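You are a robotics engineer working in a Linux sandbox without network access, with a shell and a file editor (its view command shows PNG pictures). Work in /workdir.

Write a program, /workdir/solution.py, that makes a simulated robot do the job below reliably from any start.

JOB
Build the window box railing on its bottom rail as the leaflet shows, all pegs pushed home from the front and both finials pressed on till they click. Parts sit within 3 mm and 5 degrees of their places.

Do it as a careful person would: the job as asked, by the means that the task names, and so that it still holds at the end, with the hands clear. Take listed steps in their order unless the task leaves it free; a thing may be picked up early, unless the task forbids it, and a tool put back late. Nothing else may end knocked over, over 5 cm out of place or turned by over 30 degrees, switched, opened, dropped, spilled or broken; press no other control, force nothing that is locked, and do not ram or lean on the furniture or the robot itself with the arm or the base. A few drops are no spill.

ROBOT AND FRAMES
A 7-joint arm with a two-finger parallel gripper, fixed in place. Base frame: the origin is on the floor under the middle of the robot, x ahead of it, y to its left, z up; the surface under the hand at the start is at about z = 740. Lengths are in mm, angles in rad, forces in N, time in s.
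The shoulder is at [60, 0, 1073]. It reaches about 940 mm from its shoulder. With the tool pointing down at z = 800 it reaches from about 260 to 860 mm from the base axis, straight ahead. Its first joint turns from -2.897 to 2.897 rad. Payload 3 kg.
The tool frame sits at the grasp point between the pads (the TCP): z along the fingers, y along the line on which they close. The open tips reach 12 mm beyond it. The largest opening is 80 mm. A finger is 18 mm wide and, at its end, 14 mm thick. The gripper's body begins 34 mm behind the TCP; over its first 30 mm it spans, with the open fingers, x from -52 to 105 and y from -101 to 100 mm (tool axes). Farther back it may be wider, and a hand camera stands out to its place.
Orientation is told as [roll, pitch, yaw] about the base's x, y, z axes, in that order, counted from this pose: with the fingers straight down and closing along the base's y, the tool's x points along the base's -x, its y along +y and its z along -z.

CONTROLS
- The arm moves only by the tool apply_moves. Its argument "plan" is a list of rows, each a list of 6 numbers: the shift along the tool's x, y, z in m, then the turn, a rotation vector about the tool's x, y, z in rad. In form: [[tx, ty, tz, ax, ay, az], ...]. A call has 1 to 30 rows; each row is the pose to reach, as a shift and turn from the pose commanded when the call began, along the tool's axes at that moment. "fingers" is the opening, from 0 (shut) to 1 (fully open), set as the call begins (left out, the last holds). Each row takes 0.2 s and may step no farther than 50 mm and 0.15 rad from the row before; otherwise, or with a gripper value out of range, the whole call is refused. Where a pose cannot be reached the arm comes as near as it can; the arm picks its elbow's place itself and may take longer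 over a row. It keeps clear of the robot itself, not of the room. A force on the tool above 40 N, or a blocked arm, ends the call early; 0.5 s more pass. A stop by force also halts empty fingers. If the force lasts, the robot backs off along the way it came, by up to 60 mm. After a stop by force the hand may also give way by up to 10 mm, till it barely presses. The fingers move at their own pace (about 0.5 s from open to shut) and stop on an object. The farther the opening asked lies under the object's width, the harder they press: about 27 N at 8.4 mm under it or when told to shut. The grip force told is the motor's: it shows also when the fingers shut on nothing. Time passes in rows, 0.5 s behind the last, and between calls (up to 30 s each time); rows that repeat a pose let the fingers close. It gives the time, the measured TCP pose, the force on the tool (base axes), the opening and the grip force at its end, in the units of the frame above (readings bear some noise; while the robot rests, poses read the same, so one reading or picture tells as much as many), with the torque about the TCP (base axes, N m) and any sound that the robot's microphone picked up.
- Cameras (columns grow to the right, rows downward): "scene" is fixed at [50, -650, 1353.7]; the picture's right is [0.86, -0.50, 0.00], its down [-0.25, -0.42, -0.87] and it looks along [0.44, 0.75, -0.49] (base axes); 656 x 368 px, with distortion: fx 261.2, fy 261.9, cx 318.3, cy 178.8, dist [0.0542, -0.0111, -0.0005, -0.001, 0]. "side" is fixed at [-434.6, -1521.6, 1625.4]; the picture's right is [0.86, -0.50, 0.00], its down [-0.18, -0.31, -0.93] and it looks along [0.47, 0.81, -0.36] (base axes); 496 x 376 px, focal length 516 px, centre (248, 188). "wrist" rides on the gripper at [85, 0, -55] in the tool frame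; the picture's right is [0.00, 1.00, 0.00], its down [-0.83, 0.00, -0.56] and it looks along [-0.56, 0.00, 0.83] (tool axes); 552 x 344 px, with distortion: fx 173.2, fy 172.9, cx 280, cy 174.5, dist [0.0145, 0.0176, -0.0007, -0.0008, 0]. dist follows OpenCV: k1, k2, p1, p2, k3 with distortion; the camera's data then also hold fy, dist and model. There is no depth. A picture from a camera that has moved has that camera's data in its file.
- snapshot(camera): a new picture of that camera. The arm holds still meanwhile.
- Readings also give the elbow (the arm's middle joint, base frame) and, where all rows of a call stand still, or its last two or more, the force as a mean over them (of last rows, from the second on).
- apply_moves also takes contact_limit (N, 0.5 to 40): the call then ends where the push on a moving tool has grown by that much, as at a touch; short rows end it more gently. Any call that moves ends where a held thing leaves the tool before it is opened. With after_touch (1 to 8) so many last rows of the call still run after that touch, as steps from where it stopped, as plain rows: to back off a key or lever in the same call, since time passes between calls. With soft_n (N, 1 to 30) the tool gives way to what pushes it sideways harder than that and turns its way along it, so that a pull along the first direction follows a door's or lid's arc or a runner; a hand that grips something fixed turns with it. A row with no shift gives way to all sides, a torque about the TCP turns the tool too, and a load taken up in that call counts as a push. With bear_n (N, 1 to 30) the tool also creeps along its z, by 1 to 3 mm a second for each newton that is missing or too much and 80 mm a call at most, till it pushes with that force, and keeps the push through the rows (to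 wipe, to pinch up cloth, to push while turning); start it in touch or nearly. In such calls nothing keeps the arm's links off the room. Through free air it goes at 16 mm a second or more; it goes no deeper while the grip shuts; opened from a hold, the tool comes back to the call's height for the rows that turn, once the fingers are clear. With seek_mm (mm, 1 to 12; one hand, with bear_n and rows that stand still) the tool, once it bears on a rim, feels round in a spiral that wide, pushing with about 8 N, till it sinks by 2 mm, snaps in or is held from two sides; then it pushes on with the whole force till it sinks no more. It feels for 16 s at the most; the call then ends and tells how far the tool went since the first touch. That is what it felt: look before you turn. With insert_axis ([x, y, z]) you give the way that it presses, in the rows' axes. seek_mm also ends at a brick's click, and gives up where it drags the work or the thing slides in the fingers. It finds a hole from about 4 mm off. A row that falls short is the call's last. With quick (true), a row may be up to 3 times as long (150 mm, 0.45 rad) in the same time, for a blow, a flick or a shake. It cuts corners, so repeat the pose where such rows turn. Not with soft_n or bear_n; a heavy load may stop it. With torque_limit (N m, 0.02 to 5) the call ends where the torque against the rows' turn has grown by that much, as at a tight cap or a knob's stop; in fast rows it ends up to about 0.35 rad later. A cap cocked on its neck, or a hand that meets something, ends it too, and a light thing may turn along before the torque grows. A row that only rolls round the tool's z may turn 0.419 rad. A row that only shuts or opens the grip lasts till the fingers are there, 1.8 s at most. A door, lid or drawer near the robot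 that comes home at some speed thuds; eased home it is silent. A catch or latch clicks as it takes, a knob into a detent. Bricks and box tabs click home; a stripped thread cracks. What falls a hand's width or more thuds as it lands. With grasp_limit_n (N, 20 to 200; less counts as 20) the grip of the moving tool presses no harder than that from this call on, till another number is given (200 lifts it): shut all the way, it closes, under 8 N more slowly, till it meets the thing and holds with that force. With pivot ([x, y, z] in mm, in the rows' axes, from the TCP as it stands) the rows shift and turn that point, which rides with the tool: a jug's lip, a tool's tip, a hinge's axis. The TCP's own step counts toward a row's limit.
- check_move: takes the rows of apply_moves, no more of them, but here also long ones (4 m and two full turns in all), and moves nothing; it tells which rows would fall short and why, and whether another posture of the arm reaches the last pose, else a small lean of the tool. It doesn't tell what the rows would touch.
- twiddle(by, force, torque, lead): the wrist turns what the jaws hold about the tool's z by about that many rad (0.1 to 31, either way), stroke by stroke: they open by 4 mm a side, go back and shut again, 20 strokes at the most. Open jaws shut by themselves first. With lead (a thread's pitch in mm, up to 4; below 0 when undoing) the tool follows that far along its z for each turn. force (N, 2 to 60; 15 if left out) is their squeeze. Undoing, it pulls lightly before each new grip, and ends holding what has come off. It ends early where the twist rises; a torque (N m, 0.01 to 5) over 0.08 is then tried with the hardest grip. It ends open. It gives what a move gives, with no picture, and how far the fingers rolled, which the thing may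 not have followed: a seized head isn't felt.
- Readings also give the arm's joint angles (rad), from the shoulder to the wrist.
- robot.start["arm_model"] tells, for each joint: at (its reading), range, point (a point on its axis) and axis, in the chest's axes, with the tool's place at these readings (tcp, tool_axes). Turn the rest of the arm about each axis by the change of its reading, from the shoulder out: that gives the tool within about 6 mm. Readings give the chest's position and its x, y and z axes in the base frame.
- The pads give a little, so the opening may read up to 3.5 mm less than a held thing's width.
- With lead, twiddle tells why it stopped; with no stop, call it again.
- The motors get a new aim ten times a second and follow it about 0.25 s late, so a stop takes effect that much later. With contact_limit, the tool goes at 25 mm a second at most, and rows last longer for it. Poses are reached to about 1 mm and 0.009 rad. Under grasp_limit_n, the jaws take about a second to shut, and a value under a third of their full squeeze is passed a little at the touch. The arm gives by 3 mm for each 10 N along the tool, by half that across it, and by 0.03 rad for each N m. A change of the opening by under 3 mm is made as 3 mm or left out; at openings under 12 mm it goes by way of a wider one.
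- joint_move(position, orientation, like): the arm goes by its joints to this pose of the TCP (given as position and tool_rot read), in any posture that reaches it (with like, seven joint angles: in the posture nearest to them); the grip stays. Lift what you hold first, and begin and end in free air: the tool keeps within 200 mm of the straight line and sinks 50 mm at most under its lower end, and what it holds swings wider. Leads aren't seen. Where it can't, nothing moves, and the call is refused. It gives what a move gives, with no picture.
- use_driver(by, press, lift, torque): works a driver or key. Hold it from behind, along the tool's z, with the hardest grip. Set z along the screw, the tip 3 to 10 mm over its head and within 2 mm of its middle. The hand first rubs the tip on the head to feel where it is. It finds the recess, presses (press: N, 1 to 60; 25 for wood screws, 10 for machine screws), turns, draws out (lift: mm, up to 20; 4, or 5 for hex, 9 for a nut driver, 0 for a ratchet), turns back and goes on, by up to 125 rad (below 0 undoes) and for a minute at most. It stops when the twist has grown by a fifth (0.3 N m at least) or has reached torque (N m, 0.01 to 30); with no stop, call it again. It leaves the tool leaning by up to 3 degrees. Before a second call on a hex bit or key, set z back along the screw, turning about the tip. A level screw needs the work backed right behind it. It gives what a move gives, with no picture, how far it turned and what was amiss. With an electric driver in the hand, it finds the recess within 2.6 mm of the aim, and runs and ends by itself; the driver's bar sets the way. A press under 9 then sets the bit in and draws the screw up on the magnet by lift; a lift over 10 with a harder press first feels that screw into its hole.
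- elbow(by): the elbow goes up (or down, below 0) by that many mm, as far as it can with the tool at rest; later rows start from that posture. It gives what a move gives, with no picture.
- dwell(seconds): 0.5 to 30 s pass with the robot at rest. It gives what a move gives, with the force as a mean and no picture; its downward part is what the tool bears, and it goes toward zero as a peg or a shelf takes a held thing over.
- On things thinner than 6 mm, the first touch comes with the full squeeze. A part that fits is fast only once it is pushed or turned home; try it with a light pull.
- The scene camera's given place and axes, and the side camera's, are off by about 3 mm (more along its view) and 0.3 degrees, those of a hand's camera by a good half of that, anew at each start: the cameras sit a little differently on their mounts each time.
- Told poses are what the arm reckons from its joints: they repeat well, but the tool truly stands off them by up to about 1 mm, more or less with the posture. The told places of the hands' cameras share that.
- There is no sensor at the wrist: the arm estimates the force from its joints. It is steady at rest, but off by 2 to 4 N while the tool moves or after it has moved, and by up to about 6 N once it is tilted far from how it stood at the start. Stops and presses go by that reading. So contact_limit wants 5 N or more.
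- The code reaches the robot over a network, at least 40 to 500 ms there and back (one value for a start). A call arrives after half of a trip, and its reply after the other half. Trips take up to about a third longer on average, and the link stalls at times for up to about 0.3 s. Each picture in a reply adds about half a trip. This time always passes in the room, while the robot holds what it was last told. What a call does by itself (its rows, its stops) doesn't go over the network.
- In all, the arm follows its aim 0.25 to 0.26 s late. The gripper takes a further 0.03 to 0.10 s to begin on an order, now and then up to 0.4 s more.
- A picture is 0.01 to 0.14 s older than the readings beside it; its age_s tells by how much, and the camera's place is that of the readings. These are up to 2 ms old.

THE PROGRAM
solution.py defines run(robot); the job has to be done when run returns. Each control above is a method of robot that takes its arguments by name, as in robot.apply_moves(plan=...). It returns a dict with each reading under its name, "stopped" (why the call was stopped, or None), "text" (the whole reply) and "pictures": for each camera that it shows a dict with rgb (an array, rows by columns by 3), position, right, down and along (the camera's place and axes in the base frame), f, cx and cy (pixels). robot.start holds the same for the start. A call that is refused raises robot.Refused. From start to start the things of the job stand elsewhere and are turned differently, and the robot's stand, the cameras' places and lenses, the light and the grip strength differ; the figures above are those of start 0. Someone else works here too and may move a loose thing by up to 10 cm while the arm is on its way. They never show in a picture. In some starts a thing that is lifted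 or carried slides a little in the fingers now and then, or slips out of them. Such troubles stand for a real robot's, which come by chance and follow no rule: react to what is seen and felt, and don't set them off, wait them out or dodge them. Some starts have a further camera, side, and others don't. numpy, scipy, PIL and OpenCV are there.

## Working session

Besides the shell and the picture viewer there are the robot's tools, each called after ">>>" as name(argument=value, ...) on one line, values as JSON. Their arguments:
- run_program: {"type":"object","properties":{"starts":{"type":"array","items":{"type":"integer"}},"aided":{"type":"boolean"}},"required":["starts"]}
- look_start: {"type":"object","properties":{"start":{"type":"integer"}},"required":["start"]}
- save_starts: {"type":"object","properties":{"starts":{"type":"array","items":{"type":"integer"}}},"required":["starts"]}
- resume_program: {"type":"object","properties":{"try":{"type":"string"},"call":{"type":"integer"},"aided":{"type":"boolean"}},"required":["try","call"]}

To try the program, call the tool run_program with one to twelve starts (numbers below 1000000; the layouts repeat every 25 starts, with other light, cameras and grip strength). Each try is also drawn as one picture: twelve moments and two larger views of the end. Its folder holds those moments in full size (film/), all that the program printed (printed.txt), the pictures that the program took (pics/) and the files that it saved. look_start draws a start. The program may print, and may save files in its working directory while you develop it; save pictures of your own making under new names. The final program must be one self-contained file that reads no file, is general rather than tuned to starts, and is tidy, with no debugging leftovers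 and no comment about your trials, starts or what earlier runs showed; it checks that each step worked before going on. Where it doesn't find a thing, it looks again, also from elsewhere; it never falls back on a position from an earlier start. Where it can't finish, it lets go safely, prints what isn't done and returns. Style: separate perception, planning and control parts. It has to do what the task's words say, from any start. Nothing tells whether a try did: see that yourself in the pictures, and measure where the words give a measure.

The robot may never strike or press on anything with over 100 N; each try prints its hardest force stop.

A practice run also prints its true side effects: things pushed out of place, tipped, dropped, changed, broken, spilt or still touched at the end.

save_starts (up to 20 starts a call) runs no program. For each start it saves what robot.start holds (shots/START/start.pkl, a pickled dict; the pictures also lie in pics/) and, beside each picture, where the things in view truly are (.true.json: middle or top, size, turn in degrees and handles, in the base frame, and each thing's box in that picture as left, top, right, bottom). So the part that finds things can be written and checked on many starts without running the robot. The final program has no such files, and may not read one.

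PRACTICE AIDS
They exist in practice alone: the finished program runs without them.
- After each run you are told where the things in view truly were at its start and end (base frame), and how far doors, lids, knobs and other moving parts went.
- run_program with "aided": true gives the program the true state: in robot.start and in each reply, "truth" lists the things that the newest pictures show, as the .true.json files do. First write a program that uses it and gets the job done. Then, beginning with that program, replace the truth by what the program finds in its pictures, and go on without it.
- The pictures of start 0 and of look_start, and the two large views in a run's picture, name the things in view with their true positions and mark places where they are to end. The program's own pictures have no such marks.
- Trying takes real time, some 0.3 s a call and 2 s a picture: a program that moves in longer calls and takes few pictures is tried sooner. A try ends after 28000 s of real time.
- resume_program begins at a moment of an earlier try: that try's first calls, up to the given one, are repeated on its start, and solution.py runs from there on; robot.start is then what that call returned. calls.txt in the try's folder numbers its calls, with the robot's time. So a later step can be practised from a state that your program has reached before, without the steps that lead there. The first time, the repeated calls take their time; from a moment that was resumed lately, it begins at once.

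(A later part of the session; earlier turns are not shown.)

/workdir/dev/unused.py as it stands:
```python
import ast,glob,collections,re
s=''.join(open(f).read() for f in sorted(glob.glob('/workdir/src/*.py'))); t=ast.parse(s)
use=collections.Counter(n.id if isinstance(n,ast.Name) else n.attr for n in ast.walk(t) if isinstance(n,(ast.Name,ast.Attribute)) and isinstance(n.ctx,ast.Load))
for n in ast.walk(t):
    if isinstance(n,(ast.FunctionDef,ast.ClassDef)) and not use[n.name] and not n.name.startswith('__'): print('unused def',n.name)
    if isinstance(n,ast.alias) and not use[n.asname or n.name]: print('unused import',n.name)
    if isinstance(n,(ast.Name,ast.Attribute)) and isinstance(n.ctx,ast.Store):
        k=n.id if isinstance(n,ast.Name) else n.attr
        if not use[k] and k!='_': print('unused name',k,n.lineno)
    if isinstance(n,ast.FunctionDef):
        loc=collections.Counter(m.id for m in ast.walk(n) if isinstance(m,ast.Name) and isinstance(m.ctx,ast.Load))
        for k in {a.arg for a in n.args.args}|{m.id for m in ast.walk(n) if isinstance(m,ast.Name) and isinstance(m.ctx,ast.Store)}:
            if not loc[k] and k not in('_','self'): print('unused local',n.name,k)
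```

```bash
cd /workdir && ls src dev | head -100 && wc -l src/* && python dev/unused.py; awk 'length>120 {print FILENAME": "FNR}' src/*
```

```text
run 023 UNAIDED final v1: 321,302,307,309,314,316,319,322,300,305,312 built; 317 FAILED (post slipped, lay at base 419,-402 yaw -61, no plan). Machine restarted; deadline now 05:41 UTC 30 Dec
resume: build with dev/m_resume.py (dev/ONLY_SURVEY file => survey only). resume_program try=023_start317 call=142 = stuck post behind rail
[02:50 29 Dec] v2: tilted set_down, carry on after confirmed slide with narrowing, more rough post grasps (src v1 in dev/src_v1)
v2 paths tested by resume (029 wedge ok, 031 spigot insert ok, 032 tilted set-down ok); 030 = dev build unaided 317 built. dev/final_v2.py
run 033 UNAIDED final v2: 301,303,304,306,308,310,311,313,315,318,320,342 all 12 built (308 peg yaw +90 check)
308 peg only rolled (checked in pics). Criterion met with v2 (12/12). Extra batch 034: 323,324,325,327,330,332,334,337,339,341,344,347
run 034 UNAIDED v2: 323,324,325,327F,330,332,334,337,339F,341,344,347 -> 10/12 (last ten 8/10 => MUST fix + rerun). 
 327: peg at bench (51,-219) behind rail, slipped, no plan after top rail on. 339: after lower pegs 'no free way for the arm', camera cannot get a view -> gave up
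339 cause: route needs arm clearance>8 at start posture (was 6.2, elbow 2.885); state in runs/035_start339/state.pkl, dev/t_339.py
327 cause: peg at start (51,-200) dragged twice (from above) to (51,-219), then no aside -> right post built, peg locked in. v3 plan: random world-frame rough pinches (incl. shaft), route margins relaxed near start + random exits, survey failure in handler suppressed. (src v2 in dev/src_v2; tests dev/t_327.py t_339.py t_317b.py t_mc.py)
dev:
build.py
col.py
col2.py
col3.py
col4.py
col5.py
colours.npy
ex2.py
exlib.py
expo.pkl
final_check.py
final_v2.py
fitboard.py
fitdim.py
hand.pkl
held.py
lay.py
lay0.pkl
lay1.pkl
lay10.pkl
lay11.pkl
lay12.pkl
lay13.pkl
lay14.pkl
lay15.pkl
lay16.pkl
lay17.pkl
lay18.pkl
lay19.pkl
lay2.pkl
lay20.pkl
lay21.pkl
lay22.pkl
lay23.pkl
lay24.pkl
lay3.pkl
lay317.pkl
lay4.pkl
lay5.pkl
lay6.pkl
lay7.pkl
lay8.pkl
lay9.pkl
lg.sh
lg2.sh
lib.py
m_339.py
m_peek.py
m_peg.py
m_rad.py
m_resume.py
m_self.py
m_settle.py
m_spigot.py
mont.py
probe.py
q.py
room.py
seg.sh
slides.py
slides2.py
snap.py
src_v1
src_v2
state.py
sub.py
t_317.py
t_317b.py
t_317c.py
t_327.py
t_339.py
t_bench.py
t_dbg.py
t_dbg2.py
t_drag.py
t_expo.py
t_first.py
t_glare.py
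t_hand.py
t_hand2.py
t_hand3.py
t_hand4.py
t_hand5.py
t_leaf.py
t_like.py
t_mc.py
t_pegs.py
t_plan.py
t_res.py
t_round.py
t_self.py
t_self2.py
t_shifts.py
t_show.py
t_side.py
t_side2.py
t_side3.py
t_side4.py
t_side5.py
   320 src/a_geometry.py
   377 src/b_models.py
   586 src/c_perception.py
   612 src/d_planning.py
   527 src/e_control.py
  2422 total
unused def run
```

```bash
cd /workdir && cat src/d_planning.py
```

```text
# ======================================================================================
# PLANNING
# ======================================================================================

STRETCHED = 0.52    # the elbow's angle at which the arm reaches no farther


class Kinematics:
    """The arm's forward and inverse kinematics, for whole stacks of postures at once."""

    def __init__(self, start, frame=np.eye(4)):
        model = start["arm_model"]
        chest = inverse(frame) @ pose(np.array(start["chest axes"]).T, start["chest position"])
        self.zero = np.array(model["at"])
        self.low, self.high = np.array(model["range"]).T
        self.low[3] = STRETCHED
        self.points = place(chest, model["point"])
        self.axes = unit(np.array(model["axis"]) @ chest[:3, :3].T)
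        tool_axes = Rotation.from_matrix(np.array(model["tool_axes"]).T).as_matrix()
        self.tool = chest @ pose(tool_axes, model["tcp"])
        self.skews = np.array([cross(np.eye(3), axis) for axis in self.axes])
        self.mast, self.foot = MAST.at(chest), FOOT.at(chest)

    def chain(self, joints):
        """The tool's poses, and a point on each joint's axis with that axis."""
        angles = (np.atleast_2d(joints) - self.zero)[..., None, None]
        turns = np.eye(3) + np.sin(angles) * self.skews + (1 - np.cos(angles)) * (self.skews @ self.skews)
        frames = pose(turns, self.points - (turns @ self.points[..., None])[..., 0])
        for k in range(1, 7):
            frames[:, k] = frames[:, k - 1] @ frames[:, k]
        points = (frames[..., :3, :3] @ self.points[..., None])[..., 0] + frames[..., :3, 3]
        axes = (frames[..., :3, :3] @ self.axes[..., None])[..., 0]
        return frames[:, 6] @ self.tool, points, axes

    def forward(self, joints):
        tools = self.chain(joints)[0]
        return tools if np.ndim(joints) > 1 else tools[0]

    def room(self, joints):
        """How far the joint nearest to the end of its range is from it."""
        return np.minimum(joints - self.low, self.high - joints).min(-1)

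    def solve(self, targets, seeds, rounds=30, ease=0.0):
        """Postures near the seeds that reach the targets, and which of them do."""
        joints = np.array(np.broadcast_to(seeds, (len(targets), 7)), float)
        for count in range(rounds + 1):
            tools, points, axes = self.chain(joints)
            spin = Rotation.from_matrix(targets[:, :3, :3] @ tools[:, :3, :3].transpose(0, 2, 1))
            error = np.c_[(targets[:, :3, 3] - tools[:, :3, 3]) / 400, spin.as_rotvec()]
            if count == rounds:
                return joints, np.linalg.norm(error, axis=1) < 2e-3
            columns = np.concatenate([cross(axes, tools[:, None, :3, 3] - points) / 400, axes], 2)
            push = np.maximum(0.5 - (joints - self.low), 0) - np.maximum(0.5 - (self.high - joints), 0)
            push *= ease * (count < rounds - 5)
            error -= (columns * push[..., None]).sum(1)
            free = np.clip(np.minimum(joints - self.low, self.high - joints) / 0.3, 0.02, 1)[..., None]
            gram = columns.transpose(0, 2, 1) @ (free * columns) + 5e-4 * np.eye(6)
            step = push + ((free * columns) @ np.linalg.solve(gram, error[..., None]))[..., 0]
            step /= np.maximum(1, abs(step).max(1, keepdims=True) / 0.45)
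            joints = np.clip(joints + step, self.low, self.high)

    def seeds(self, targets):
        """For each target some postures, with the elbow up, to begin solving from."""
        first = np.array([(0, 0.2, 0, 2.0, roll, 1.2, spin) for roll in (-1.4, 0, 1.4) for spin in (-2.6, -0.8, 1.0)])
        ahead, aim = self.tool[:2, 3] - self.points[0, :2], targets[:, :2, 3] - self.points[0, :2]
        bearing = self.zero[0] + np.angle((aim @ [1, 1j]) / (ahead @ [1, 1j]))
        return first + bearing[:, None, None] * np.eye(7)[0]

    def strain(self, joints):
        """How awkward postures are: near the ends of the ranges, with the elbow swung out, or folded tight."""
        near = np.maximum(0.45 - np.minimum(joints - self.low, self.high - joints), 0)
        return (8 * (near ** 2).sum(-1) + 0.25 * joints[..., 2] ** 2 + 0.06 * joints[..., 4] ** 2
                + 2 * np.maximum(-0.5 - joints[..., 1], 0) + 8 * np.maximum(joints[..., 3] - 2.72, 0))

    def clearance(self, joints, obstacles, most=15.0):
        """The least gap from the forearm and wrist to some obstacles, and from the upper arm to the mast."""
        tools, points, axes = self.chain(joints)
        shoulder, elbow, wrist, neck = points[:, 1], points[:, 3], points[:, 5], tools[:, :3, 3] - 207 * tools[:, :3, 2]
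        rods = ((shoulder, shoulder + 290 * axes[:, 2], 65.0), (elbow - 55 * axes[:, 3], elbow + 55 * axes[:, 3], 75.0),
                (elbow, wrist, 65.0), (wrist - 60 * axes[:, 5], wrist + 60 * axes[:, 5], 55.0), (wrist, neck, 50.0),
                (neck + 40 * tools[:, :3, 2], neck - 15 * tools[:, :3, 2], 50.0))
        upper, lower = (Boxes.rods(np.stack(starts, 1), np.stack(ends, 1), radii)
                        for starts, ends, radii in (zip(*rods[:2]), zip(*rods[2:])))
        return np.minimum(upper.clearance(self.mast, most), lower.clearance(obstacles, most))


@dataclass
class Holds(Table):
    """Grasps on a part at a given pose."""
    grasp: np.ndarray    # which of the kind's grasps
    tool: np.ndarray
    width: np.ndarray
    cost: np.ndarray
    joints: np.ndarray


@dataclass
class Transfer:
    """A part, a seat for it, and one grasp that serves at both ends; without a seat it is only taken up."""
    part: Part
    lift: np.ndarray     # the shift that takes the part out of where it lies
    cost: float
    pick: Holds
    put: Holds = None
    seat: Seat = None


@dataclass
class Drag:
    """A part that cannot be grasped where it lies, and how the shut fingertips get it out."""
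    part: Part
    stroke: np.ndarray
    cost: float
    touch: Holds
    bearing: bool        # whether they bear on its top; if not they push it from behind


STAND_OFF, LEAST_GAP, FINGER_PLAY = 50.0, 0.7, 4.5
RUN_UP = 4.0               # how far behind a part the fingertips come down to push it
FAR_AWAY = shift(z=-2000)
ROOMY, TIGHT = 22.0, 4.0   # the gap that the hand should keep on a route, and the least that it must
ARM_GAP = 8.0              # the gap that the arm's links must keep


class Planner:
    """Finds grasps, postures and routes that keep the arm clear of everything it knows of."""

    def __init__(self, kinematics, parts, random):
        self.arm, self.parts, self.random = kinematics, parts, random
        self.shunned = []    # poses of the tool that have led to a setback
        self.fixed = FIXED_BOXES + kinematics.mast + kinematics.foot

    def obstacles(self, but=None):
        """The bulk of everything but one part, the bench top first."""
        if not self.parts:
            return self.fixed + UNSEEN_BOXES
        return sum((part.kind.boxes.at(part.pose) for part in self.parts if part is not but), self.fixed)

    def holds(self, grasps, symmetries, frame, travel, obstacles, among=slice(None), least=LEAST_GAP, backing=0.0):
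        """The grasps on a part at a pose with which the hand can come, go, and shift by travel."""
        numbers = np.arange(len(grasps))[among]
        tools = (frame @ symmetries[:, None] @ grasps.tool[numbers]).reshape(-1, 4, 4)
        numbers = np.tile(numbers, len(symmetries))
        holds = Holds(numbers, tools, grasps.width[numbers], np.full(len(tools), 8.0), np.zeros((len(tools), 7)))
        holds = holds[tools[:, 2, 2] < 0.2]
        for back, share in ((0, 0), (0, 1), (1, 0), (0, 0.5), (0.6, 0), (0.3, 0)):
            tools = moved(holds.tool, share * travel + (back > 0) * backing) @ shift(z=-back * STAND_OFF)
            gap = hand_clearance(tools, holds.width + FINGER_PLAY * (holds.width > 0), obstacles, 8.0)
            holds.cost = np.minimum(holds.cost, gap)
            holds = holds[gap > least]
        holds.cost = 2.5 * np.exp(-holds.cost / 2) + grasps.cost[holds.grasp] / 2 + 0.6 * (1 + holds.tool[:, 2, 2])
        for tool in self.shunned if len(holds) else ():
            distance, angle = apart(tool, holds.tool)
            holds.cost += 1.5 * ((distance < 25) & (angle < 0.3))
        return holds

    def reach(self, holds, travel, obstacles):
        """The holds that the arm can take and leave again, once for each posture that does it."""
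        seeds = self.arm.seeds(holds.tool)
        holds = holds[np.repeat(np.arange(len(holds)), seeds.shape[1])]
        if len(holds):
            holds.joints, solved = self.arm.solve(holds.tool, seeds.reshape(-1, 7), 24, ease=0.5)
            holds = holds[solved & (self.arm.room(holds.joints) > 0.1)]
        for share, back in ((0, 0), (1, 0), (0, STAND_OFF)):
            if len(holds):
                joints, solved = self.arm.solve(moved(holds.tool, share * travel) @ shift(z=-back), holds.joints, 5)
                holds.cost = holds.cost + self.arm.strain(joints) / 3
                free = self.arm.clearance(joints, obstacles) > ARM_GAP
                holds = holds[solved & free & (self.arm.room(joints) > 0.08)]
        return holds

    def way_out(self, part):
        """A shift that takes a part out of where it lies without carrying anything along, or None."""
        for seat in HOLDERS.get(part.kind, []) + SEATS[part.kind]:
            if seat.holds(part):
                return -seat.way * (seat.depth + seat.hover - max(seat.misfit(part)[0], 0))
        length = unit(half_length(part))
        lifts = 40 * unit([Z, Z + length, Z - length, Z + 4 * length, Z - 4 * length])
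        return next((lift for lift in lifts if self.shifts_freely(part, lift)), None)

    def shifts_freely(self, part, offset):
        """Whether a part can be shifted without being pushed into anything."""
        obstacles = self.obstacles(part)
        path = part.kind.boxes.at(pose(position=np.outer(np.linspace(0, 1, 13), offset)) @ part.pose)
        gaps = np.array([path.clearance(obstacles[k:k + 1], 3.0) for k in range(len(obstacles))])
        return (gaps.min(1) > np.minimum(gaps[:, 0], 0) - 1.5).all()

    def pair(self, picks, puts, travels, obstacles):
        """The cheapest pick and put that share a grasp and that the arm can reach, or None."""
        def cheapest(holds):
            costs = np.full(1 + max(picks.grasp.max(initial=0), puts.grasp.max(initial=0)), np.inf)
            np.minimum.at(costs, holds.grasp, holds.cost)
            return costs

        bound, best = cheapest(picks) + cheapest(puts), None
        order = np.argsort(bound)[:np.isfinite(bound).sum()]
        for chunk in np.split(order, [8, 24, 56, 120, 250]):
            if not len(chunk) or (best and bound[chunk[0]] + 0.7 > best[0]):
                break
            pick, put = (self.reach(few_of_each(holds[np.isin(holds.grasp, chunk)]), travel, obstacles)
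                         for holds, travel in zip((picks, puts), travels))
            cost = pick.cost[:, None] + put.cost + 0.12 * np.linalg.norm(pick.joints[:, None] - put.joints, axis=2)
            cost[pick.grasp[:, None] != put.grasp] = np.inf
            if cost.min(initial=np.inf) < (best[0] if best else np.inf):
                row, column = np.unravel_index(cost.argmin(), cost.shape)
                best = cost.min(), pick[row], put[column]
        return best

    def in_the_way(self, part, seat):
        """The loose parts that lie where a part has to pass on its way into a seat."""
        path = part.kind.boxes.at(between(seat.pose, seat.backed(seat.depth + seat.hover), np.linspace(0, 1, 5)))
        return [other for other in self.loose_near([seat.pose], 300)
                if other is not part and path.clearance(other.kind.boxes.at(other.pose), 3.0).min() < 1.5]

    def seat_holds(self, part, seat, obstacles, among=slice(None)):
        """The holds on a part as it is let go in a seat; none if something lies in its way."""
        kind, among = part.kind, slice(0) if seat.depth and self.in_the_way(part, seat) else among
        return self.holds(kind.grasps, kind.symmetries, seat.backed(seat.short), seat.travel, obstacles, among)

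    def picks(self, part, roughly=False):
        """The holds on a part where it lies, and the shift that lifts it out."""
        lift, obstacles = self.way_out(part), self.obstacles(part)
        grasps, symmetries = part.kind.grasps, part.kind.symmetries
        if roughly:
            grasps, symmetries = self.rough_grasps(part, obstacles), np.eye(4)[None]
        among = slice(0) if lift is None else slice(None)
        return self.holds(grasps, symmetries, part.pose, Z if lift is None else lift, obstacles, among), lift

    def rough_grasps(self, part, obstacles, count=12000):
        """Grasps that meet a lying part askew, where it is thin or at its very end: enough to get it out of a nook."""
        half = half_length(part)
        along, skew, pitch = self.random.uniform(-1, 1, (3, count)) * np.c_[[min(np.linalg.norm(half), 95), 0.8, 1.15]]
        roll = self.random.choice([0, 0, 0, 0, -0.2, 0.2, -0.4, 0.4], count)
        yaw = np.arctan2(half[1], half[0]) + skew + np.pi * self.random.integers(2, size=count)
        tools = turn(np.outer(yaw, Z)) @ turn(np.outer(roll, X)) @ turn(np.outer(pitch, Y)) @ TOOL_DOWN
        tools[:, :3, 3] = part.pose[:3, 3] + np.outer(along, unit(half))
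        tools[:, 2, 3] = np.maximum(tools[:, 2, 3] - self.random.uniform(2.5, 14, count), 1.2)
        tools = tools @ pose(position=np.outer(9.2 * np.sign(tools[:, 2, 0]), X) - FINGER_TIP * Z)
        free = np.flatnonzero(HAND_BOXES.at(tools).clearance(obstacles, 1.0) > -2)[:1500]
        grasps = centred_pinches(part.kind.boxes, inverse(part.pose) @ tools[free])
        closing = grasps.tool[:, :3, 1] @ part.pose[:3, :3].T
        grasps.cost = 6 * grasps.cost + 3 * abs(closing @ unit(half)) + 3 * abs(closing[:, 2])
        return grasps

    def direct(self, part, seats):
        """The best way to bring a part with a single grasp to the first of some seats that allows one, or None."""
        (picks, lift), obstacles = self.picks(part), self.obstacles(part)
        for seat in seats if len(picks) else ():
            puts = self.seat_holds(part, seat, obstacles, np.unique(picks.grasp))
            if best := self.pair(picks, puts, (lift, seat.travel), obstacles):
                return Transfer(part, lift, *best, seat)
        return None

    def stations(self, part, count=150, lasting=False):
        """Free places to set a part down in, the roomiest and nearest first; lasting ones are out of the way."""
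        kind, obstacles = part.kind, self.obstacles(part)[1:]
        rests = np.array(kind.rests[:2 if kind is POST else 1])
        poses = random_yaws(self.random, 4000) @ rests[self.random.integers(len(rests), size=4000)]
        poses[:, :2, 3] = self.random.uniform(BENCH_LOW, (BENCH_HIGH[0], 450), (len(poses), 2))
        poses[:, 2, 3] = -(poses[:, 2, :3] @ kind.shape.vertices.T).min(1)
< truncated lines 261-364 >
...       """The cost of the best hold on a part where it lies; infinite where there is none."""
        return getattr(self.take_up(part), "cost", np.inf)

    def seat_cost(self, part, seat):
        """The cost of the best hold on a part in a seat, with the press that follows; infinite where there is none."""
        obstacles = self.obstacles(part)
        holds = [self.best_hold(self.seat_holds(part, seat, obstacles), seat.travel, obstacles)]
        holds += [self.press(part, seat, seat.short)] if seat.presses else []
        return sum(hold.cost if hold else np.inf for hold in holds)

    def clearing(self, part, seat, worth):
        """A way to set aside a loose part that makes another dearer to take or to put in its seat, or None."""
        for frame, cost in ((seat.pose, lambda: self.seat_cost(part, seat)), (part.pose, lambda: self.pick_cost(part))):
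            before = cost()
            for other in self.loose_near([frame], 140) if before > worth else ():
                with self.imagining({} if other is part else {other: FAR_AWAY}):
                    gain = min(before, 99) - cost()
                if gain > worth and (transfer := self.aside(other)):
                    return transfer
        return None

    def in_good_time(self, part, seat):
        """A way to set aside a loose part that would be hard to take once another is in its seat, or None."""
        def cost(other, gone, built):
            with self.imagining(dict.fromkeys(gone, FAR_AWAY) | ({part: seat.pose} if built else {})):
                return self.pick_cost(other)

        near = self.loose_near([seat.pose], 140 + np.ptp(part.shape.vertices[:, 1]) / 2)
        for other in (other for other in near if other is not part):
            rest = [loose for loose in self.loose_near([other.pose], np.inf) if loose is not other]
            fellows = [loose for loose in rest if loose.kind is part.kind]
            harder = (cost(other, rest, True) >= max(3, cost(other, rest, False) + 1.5)
                      or cost(other, fellows, True) > max(3, cost(other, fellows, False) + 1.5))
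            if harder and (transfer := self.aside(other)):
                return transfer
        return None

    def next_move(self, kind, seat, with_foresight=True):
        """What to move next so that a part of a kind gets to a seat: a Transfer, a Drag or None."""
        def cheapest(way):
            return min(filter(None, map(way, loose)), key=lambda transfer: transfer.cost, default=None)

        loose = [part for part in self.parts if part.kind is kind and not part.built]
        best = cheapest(lambda part: self.direct(part, [seat]))
        if best and with_foresight:
            return self.clearing(best.part, seat, 2.5) or self.in_good_time(best.part, seat) or best
        return (best
                or cheapest(lambda part: next(filter(None, map(self.aside, self.in_the_way(part, seat))), None))
                or cheapest(lambda part: self.clearing(part, seat, 20.0))
                or cheapest(lambda part: self.by_station(part, [seat]))
                or cheapest(lambda part: self.clearing(part, seat, 0.2))
                or cheapest(self.aside))

    def best_hold(self, holds, travel, obstacles, joints=None):
        """The cheapest of some holds, for an arm that may come from a given posture, or None."""
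        for batch in np.split(np.argsort(holds.cost), [30, 100]):
            if len(found := self.reach(holds[batch[::1 + len(batch) // 200]], travel, obstacles)):
                way = 0 if joints is None else np.linalg.norm(found.joints - joints, axis=1)
                return found[np.argmin(found.cost + 0.15 * way)]
        return None

    def put(self, part, grip, width, seat, joints):
        """How to bring a part to a seat with the grip that the hand has on it, or None."""
        grasp, obstacles = Grasps(inverse(grip)[None], np.array([width]), np.zeros(1)), self.obstacles(part)
        holds = self.holds(grasp, part.kind.symmetries, seat.backed(seat.short), seat.travel, obstacles, least=-1.0)
        return self.best_hold(holds, seat.travel, obstacles, joints)

    def set_down(self, part, grip, width, joints):
        """A free place for the part in the hand, where it can be taken again, and how to bring it there; or None.

        If the grip does not let it be laid flat, it is set down at the least tilt that will do.
        """
        for lasting, tilt in ((True, 0), (False, 0), (False, 20), (False, 35), (False, 50)):
            for station in (station for station in self.stations(part, 60, lasting) if not station.depth):
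                for spot in tilted(part, station, tilt * DEG) if tilt else [station]:
                    if put := self.put(part, grip, width, spot, joints):
                        with self.imagining({part: station.pose}):
                            if self.take_up(part):
                                return spot, put
        return None

    def press(self, part, seat, distance, joints=None):
        """How to press a part home over a distance with the shut fingertips, or None."""
        obstacles, symmetries = self.obstacles(part), part.kind.symmetries[::-(-len(part.kind.symmetries) // 18)]
        travel = -(distance + seat.hover) * seat.way
        holds = self.holds(part.kind.presses, symmetries, seat.pose, travel, obstacles, backing=travel)
        return self.best_hold(holds, travel, obstacles, joints)

    def vantage(self, target, distance, elevation, azimuth, joints):
        """A posture from which the wrist camera looks at a point about as asked, or None."""
        changes = np.array(list(itertools.product((0, 40, 80), (0, -10, 10, -20), (0, -15, 15, -35, 35))))
        tools = np.array([viewpoint(target, *(change + (distance, elevation, azimuth))) for change in changes])
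        blank = np.zeros(len(tools), int)
        holds = Holds(blank, tools, blank, abs(changes) @ (0.012, 0.04, 0.03), np.zeros((len(tools), 7)))
        obstacles = self.obstacles()
        holds = holds[hand_clearance(tools, WIDEST, obstacles, 25.0) > 20]
        return self.best_hold(holds, np.zeros(3), obstacles, joints)

    def opening(self, tool, width, part):
        """How wide to open round a part: wide enough to be sure of it, as far as there is room."""
        openings = width + np.arange(14, FINGER_PLAY - 0.1, -0.5)
        frames, obstacles = between(tool, tool @ shift(z=-30), np.linspace(0, 1, 4)), self.obstacles(part)
        gaps = np.array([min(FINGER_BOXES.at(jaw).clearance(obstacles[1:]).min() for jaw in jaws(frames, opening))
                         for opening in openings])
        return openings[np.argmax(np.minimum(gaps, (openings - width) / 3))]

    def posture(self, tool, near):
        return self.arm.solve(tool[None], near, 10)[0][0]

    def in_line(self, start, tool, joints):
        """Whether a pose is so near that the arm can go straight to it, in the posture that it has."""
        distance, angle = apart(self.arm.forward(start), tool)
        return distance < 14 and angle < 0.12 and abs(self.posture(tool, joints) - start).max() < 0.5

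    def route(self, start, goal, opening, held=None, grip=None, stride=0.8, detours=0):
        """A way between two postures: straight out, by the joints through some postures, and straight in.

        Gives those postures, none farther than stride from the one before, or None. The empty hand
        keeps well above the bench; a part is carried low, and over the open bench if it can be.
        An arm that is too near to something at either end need only draw away from it.
        """
        obstacles, ends = self.obstacles(held), np.array([start, goal])
        arm_gaps = self.arm.clearance(ends, obstacles)

        def gaps(frames, most):
            gap = hand_clearance(frames, opening, obstacles, most)
            return np.minimum(gap, held.kind.boxes.at(frames @ grip).clearance(obstacles, most)) if held else gap

        def tightness(postures):
            least = (arm_gaps - 2 + 15 * abs(postures[:, None] - ends).max(2)).min(1, initial=ARM_GAP)
            gap = gaps(self.arm.forward(postures), ROOMY) * (self.arm.clearance(postures, obstacles) > least)
            return np.where(gap > TIGHT, 6 * ((ROOMY - gap) / (ROOMY - TIGHT)) ** 2, np.inf)

        def risk(spots):
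            off = np.linalg.norm(spots[:, :2] - np.clip(spots[:, :2], *OPEN_BENCH), axis=1)
            return 1 + (spots[:, 2] / 100 + off / 50 if held else np.maximum(220 - spots[:, 2], 0) / 50)

        def further_costs(first, second):
            paths = np.linspace(nodes[first - 1], nodes[second - 1], 16, axis=1)
            return tightness(paths.reshape(-1, 7)).reshape(len(paths), -1).max(1)

        (outs, out_costs), (ins, in_costs) = (self.exits(end, gaps, risk, obstacles, detours) for end in ends)
        nodes = np.concatenate([outs, self.waypoints(start, goal), ins])
        spots, tight = self.arm.forward(nodes)[:, :3, 3], tightness(nodes)
        risks, turns = risk(spots), abs(nodes[:, None] - nodes).max(2)
        lengths = np.linalg.norm(spots[:, None] - spots, axis=2) / 500 + turns / 3 + 0.15
        costs = lengths * np.add.outer(risks, risks) / 2 + np.add.outer(tight, tight) / 4
        costs = np.pad(np.where(turns < stride, costs, np.inf), 1, constant_values=np.inf)
        costs[0, 1:1 + len(outs)], costs[-1 - len(ins):-1, -1] = out_costs, in_costs
        way = cheapest_way(np.minimum(costs, costs.T), further_costs)
        return None if way is None else nodes[way - 1]

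    def exits(self, joints, gaps, risk, obstacles, detours):
        """A posture and those on some straight ways out of it, as far as each is free, with their costs.

        Besides the plain ways up and back, so many detours are tried in random directions.
        """
        tool, found = self.arm.forward(joints), [(joints, 0.01)]
        back, outward = -tool[:3, 2], unit((tool[:3, 3] - self.arm.points[0]) * [1, 1, 0])
        ways = [Z, 2 * Z + back, Z + back, Z - X, Z + X, 0.3 * Z + back, 0.6 * Z + outward]
        for way in unit(ways + list(self.random.normal(0.5 * Z, (1, 1, 0.5), (detours, 3)))):
            frames = pose(position=np.outer(np.arange(0, 400, 8.0), way)) @ tool
            postures, solved = self.arm.solve(frames, joints, 14)
            gap, arm_gap = gaps(frames, 15.0), self.arm.clearance(postures, obstacles)
            free = np.cumprod(solved & (self.arm.room(postures) > min(0.05, self.arm.room(joints) - 0.01))
                              & (gap > min(gap[0], 3.0) - 0.7) & (arm_gap > min(arm_gap[0], ARM_GAP) - ARM_GAP))
            costs = np.cumsum(risk(frames[:, :3, 3]) / 60 + np.exp(-gap.clip(0) / 3))
            found += list(zip(postures, costs))[3:free.sum():4 if way[2] == 1 else 6]
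        return map(np.array, zip(*found))

    def waypoints(self, start, goal):
        """Postures scattered round the way between two: some by their joints, most by the tool's place."""
        count = 160 + int(50 * abs(goal - start).max())
        share = self.random.uniform(-0.08, 1.08, (count, 1)).clip(0, 1)
        postures, ends = start + share * (goal - start), self.arm.forward([start, goal])[:, :3, 3]
        frames = self.arm.forward(postures)
        righting = cross(frames[:, :3, 2], -Z) * self.random.uniform(-1, 1, (count, 1)).clip(0)
        spots = ends[0] + share * (ends[1] - ends[0]) + self.random.normal((-40, 0, 0), (70, 35, 0), (count, 3))
        spots[:, 2] = self.random.triangular(60, ends[:, 2].mean().clip(100, 400), 480, count)
        placed, _ = self.arm.solve(pose((turn(righting) @ frames)[:, :3, :3], spots), postures, 12)
        raised = postures[::2] + self.random.normal((0, -0.3, 0, -0.15, 0, 0, 0), 0.18, postures[::2].shape)
        postures = np.concatenate([placed, raised])
        return postures[self.arm.room(postures) > 0.06]


def cheapest_way(costs, further_costs):
    """The nodes on the cheapest way from the first to the last in a graph, without those two, or None.

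    The edges between the inner nodes have further costs, which are worked out only where they matter.
    """
    unknown = np.pad(np.ones(np.subtract(costs.shape, 2), bool), 1)
    for _ in range(40):
        (out, back), before = dijkstra(costs, indices=[0, len(costs) - 1], return_predecessors=True)
        through = np.where(unknown, out[:, None] + costs + back, np.inf).ravel()
        if through.min() > out[-1] + 1e-6 or np.isinf(out[-1]):
            break
        first, second = np.unravel_index(np.argsort(through)[:min(60, np.isfinite(through).sum())], costs.shape)
        costs[first, second] = costs[second, first] = costs[first, second] + further_costs(first, second)
        unknown[first, second] = unknown[second, first] = False
    out, before = dijkstra(np.where(unknown, np.inf, costs), indices=0, return_predecessors=True)
    way = [before[-1]]
    while way[0] > 0:
        way.insert(0, before[way[0]])
    return np.array(way[1:]) if np.isfinite(out[-1]) else None


def half_length(part):
    """The line from a part's middle to its end."""
    sizes = np.ptp(part.shape.vertices, axis=0)
    return part.pose[:3, sizes.argmax()] * sizes.max() / 2


def top_spots(part):
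    """Points on top of a part that a fingertip could bear on, the highest and most central first."""
    middles = part.pose[:3, 3] + np.outer([0, -0.35, 0.35, -0.7, 0.7], half_length(part))
    spots = np.array([middle + (300 - cast([part], middle + 300 * Z, -Z[None])[0][0]) * Z for middle in middles])
    return spots[spots[:, 2] > spots[:, 2].max() - 2.5]


def tilted(part, station, angle):
    """A station with the part tilted by an angle to each of eight sides, its lowest corner on the bench."""
    frames = pose((turn(angle * turns_about(Z, 8)[:, :3, 0]) @ station.pose)[:, :3, :3], station.pose[:3, 3])
    frames[:, 2, 3] = -(frames[:, 2, :3] @ part.shape.vertices.T).min(1)
    return [Seat(frame, hover=station.hover) for frame in frames]


def few_of_each(holds, count=5):
    """The cheapest few holds for each grasp."""
    holds = holds[np.lexsort((holds.cost, holds.grasp))]
    return holds[np.arange(len(holds)) - np.searchsorted(holds.grasp, holds.grasp) < count]


def settled_grasp(kind, grasp, opening):
    """The grasp that a rough one has become, told by the opening that the fingers have stopped at."""
    fitting = kind.grasps.tool[abs(kind.grasps.width - PAD_GIVE - opening) < 2.2]
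    if not len(fitting):
        return grasp
    tools = (kind.symmetries[:, None] @ fitting).reshape(-1, 4, 4)
    distance, angle = apart(grasp, tools)
    return tools[np.argmin(distance + 40 * angle)]


def viewpoint(target, distance, elevation, azimuth):
    """The tool's pose from which the wrist camera looks at a point; at azimuth 0 it looks to the back."""
    tilt = turn(azimuth * DEG * Z) @ turn((elevation - 56) * DEG * Y) @ TOOL_DOWN
    camera = tilt @ CAMERA
    return moved(tilt, np.array(target) - camera[:3, 3] - distance * camera[:3, 2])
```

```bash
cd /workdir && sed -n 258,368p src/d_planning.py
```

```text
        poses = random_yaws(self.random, 4000) @ rests[self.random.integers(len(rests), size=4000)]
        poses[:, :2, 3] = self.random.uniform(BENCH_LOW, (BENCH_HIGH[0], 450), (len(poses), 2))
        poses[:, 2, 3] = -(poses[:, 2, :3] @ kind.shape.vertices.T).min(1)
        gap = self.room(part, poses, obstacles + WORKROOM if lasting else obstacles, 60.0)
        cost = np.linalg.norm(poses[:, :2, 3] - part.pose[:2, 3], axis=1) / 8 - gap
        free = [Seat(poses[k], hover=35.0) for k in np.argsort(cost) if gap[k] > 18][:count]
        others = [other for other in self.parts if other is not part]
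        holders = [seat for seat in HOLDERS.get(kind, [])
                   if all(np.linalg.norm((other.pose - seat.pose)[:2, 3]) > 25 for other in others)
                   and (apart(seat.pose, part.pose)[0] > 6 or seat.misfit(part)[2] > 3 * DEG)]
        return free[:count // 2] + holders + free[count // 2:] if kind is POST else holders + free

    def by_station(self, part, seats):
        """The first half of a way to one of some seats on which the part is set down and taken anew."""
        (picks, lift), obstacles, found = self.picks(part), self.obstacles(part), []
        ends = [self.seat_holds(part, seat, obstacles) for seat in seats]
        onward = np.unique(np.concatenate([puts.grasp for puts in ends]))
        for station in self.stations(part) if len(picks) and len(onward) else ():
            puts = self.seat_holds(part, station, obstacles, np.unique(picks.grasp))
            again = self.seat_holds(part, station, obstacles, onward) if len(puts) else puts
            first = len(again) and self.pair(picks, puts, (lift, station.travel), obstacles)
            seconds = [self.pair(again, last, (station.travel, seat.travel), obstacles)
                       for seat, last in zip(seats, ends) if first]
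            if any(seconds):
                cost = first[0] + min(second[0] for second in seconds if second)
                found.append(Transfer(part, lift, cost, *first[1:], station))
                if len(found) == 4:
                    break
        return min(found, key=lambda transfer: transfer.cost, default=None)

    @contextmanager
    def imagining(self, poses):
        """Plan for a while as if some parts had other poses."""
        real = {part: part.pose for part in poses}
        for part, frame in poses.items():
            part.pose = frame
        try:
            yield
        finally:
            for part, frame in real.items():
                part.pose = frame

    def loose_near(self, frames, distance):
        """The loose parts of the kit that come within a distance of some poses, the nearest first."""
        spots = np.array(frames)[:, :3, 3]
        nearness = {part: np.linalg.norm(place(part.pose, part.shape.bounds.points)[:, None] - spots, axis=2).min()
                    for part in self.parts if not part.built and part.kind is not LEAFLET}
        return [part for part in sorted(nearness, key=nearness.get) if nearness[part] < distance]

    def take_up(self, part, roughly=False):
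        """The best way just to take a part up, or None."""
        picks, lift = self.picks(part, roughly)
        best = self.best_hold(picks, lift, self.obstacles(part)) if len(picks) else None
        return best and Transfer(part, lift, best.cost, best)

    def aside(self, part):
        """A way to get a part to where it is out of the way, or None."""
        move = self.direct(part, self.stations(part, 40, lasting=True)) or self.take_up(part)
        stuck = part.kind.boxes.at(part.pose[None]).clearance(self.fixed, 3.0) < -5
        if move or stuck:
            return move
        lying = abs(unit(half_length(part))[2]) < 0.7
        return (lying and self.take_up(part, roughly=True)) or self.drag(part)

    def drag(self, part):
        """A way to push or draw a part to where it has more room, or None."""
        obstacles = self.obstacles(part)
        strokes = np.concatenate([length * turns_about(Z, 24)[:, :3, 0] for length in (25, 50, 80)])
        ends = pose(position=strokes) @ part.pose
        gains = self.room(part, ends, obstacles[1:], 130.0) - self.room(part, part.pose[None], obstacles[1:], 130.0)
        lengthwise = abs(unit(strokes) @ unit(half_length(part)))
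        order = np.argsort(self.random.normal(0, 4, len(gains)) - gains - 12 * lengthwise)
        strokes = [strokes[k] for k in order if gains[k] > 3 and self.shifts_freely(part, strokes[k])]
        for way_of_touching in (self.from_behind, self.from_above):
            for stroke in strokes:
                holds, travel = way_of_touching(part, stroke, obstacles)
                holds = holds[hand_clearance(moved(holds.tool, travel) @ shift(z=-25), 0.0, obstacles) > 2]
                if touch := self.best_hold(holds, travel, obstacles):
                    return Drag(part, travel, touch.cost + 10, touch, way_of_touching == self.from_above)
        return None

    def from_behind(self, part, stroke, obstacles):
        """Ways to set the fingertips down behind a part, and the shift that then pushes it by a stroke."""
        way, corners = unit(stroke), place(part.pose, part.shape.bounds.points)
        grasps = touches_from_behind(np.append(part.pose[:2, 3], max(corners[:, 2].min(), 0) + 3.5), way)
        for _ in range(80):
            near = np.min([hand_clearance(grasps.tool @ shift(z=-back), 0.0, part.kind.boxes.at(part.pose))
                           for back in (0, 20)], 0) < RUN_UP
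            grasps.tool[near, :3, 3] -= 3 * way
            if not near.any():
                break
        travel = stroke + RUN_UP * way
        return self.holds(grasps, np.eye(4)[None], np.eye(4), travel, obstacles, least=1.5), travel

    def from_above(self, part, stroke, obstacles):
        """Ways to set the fingertips on top of a part, and the shift that then draws it by a stroke."""
        grasps = touches_from_above(top_spots(part))
        return self.holds(grasps, np.eye(4)[None], np.eye(4), stroke, obstacles, least=2.0), stroke

    def room(self, part, poses, obstacles, most):
        """How much room a part would have at some poses, from obstacles and from the bench's edge."""
        corners = part.shape.bounds.vertices @ poses[:, :2, :3].transpose(0, 2, 1) + poses[:, None, :2, 3]
        rim = np.minimum(corners - BENCH_LOW, BENCH_HIGH - corners).min((1, 2))
        return np.minimum(part.kind.boxes.at(poses).clearance(obstacles, most), rim + 5)

    def pick_cost(self, part):
        """The cost of the best hold on a part where it lies; infinite where there is none."""
        return getattr(self.take_up(part), "cost", np.inf)

    def seat_cost(self, part, seat):
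        """The cost of the best hold on a part in a seat, with the press that follows; infinite where there is none."""
```

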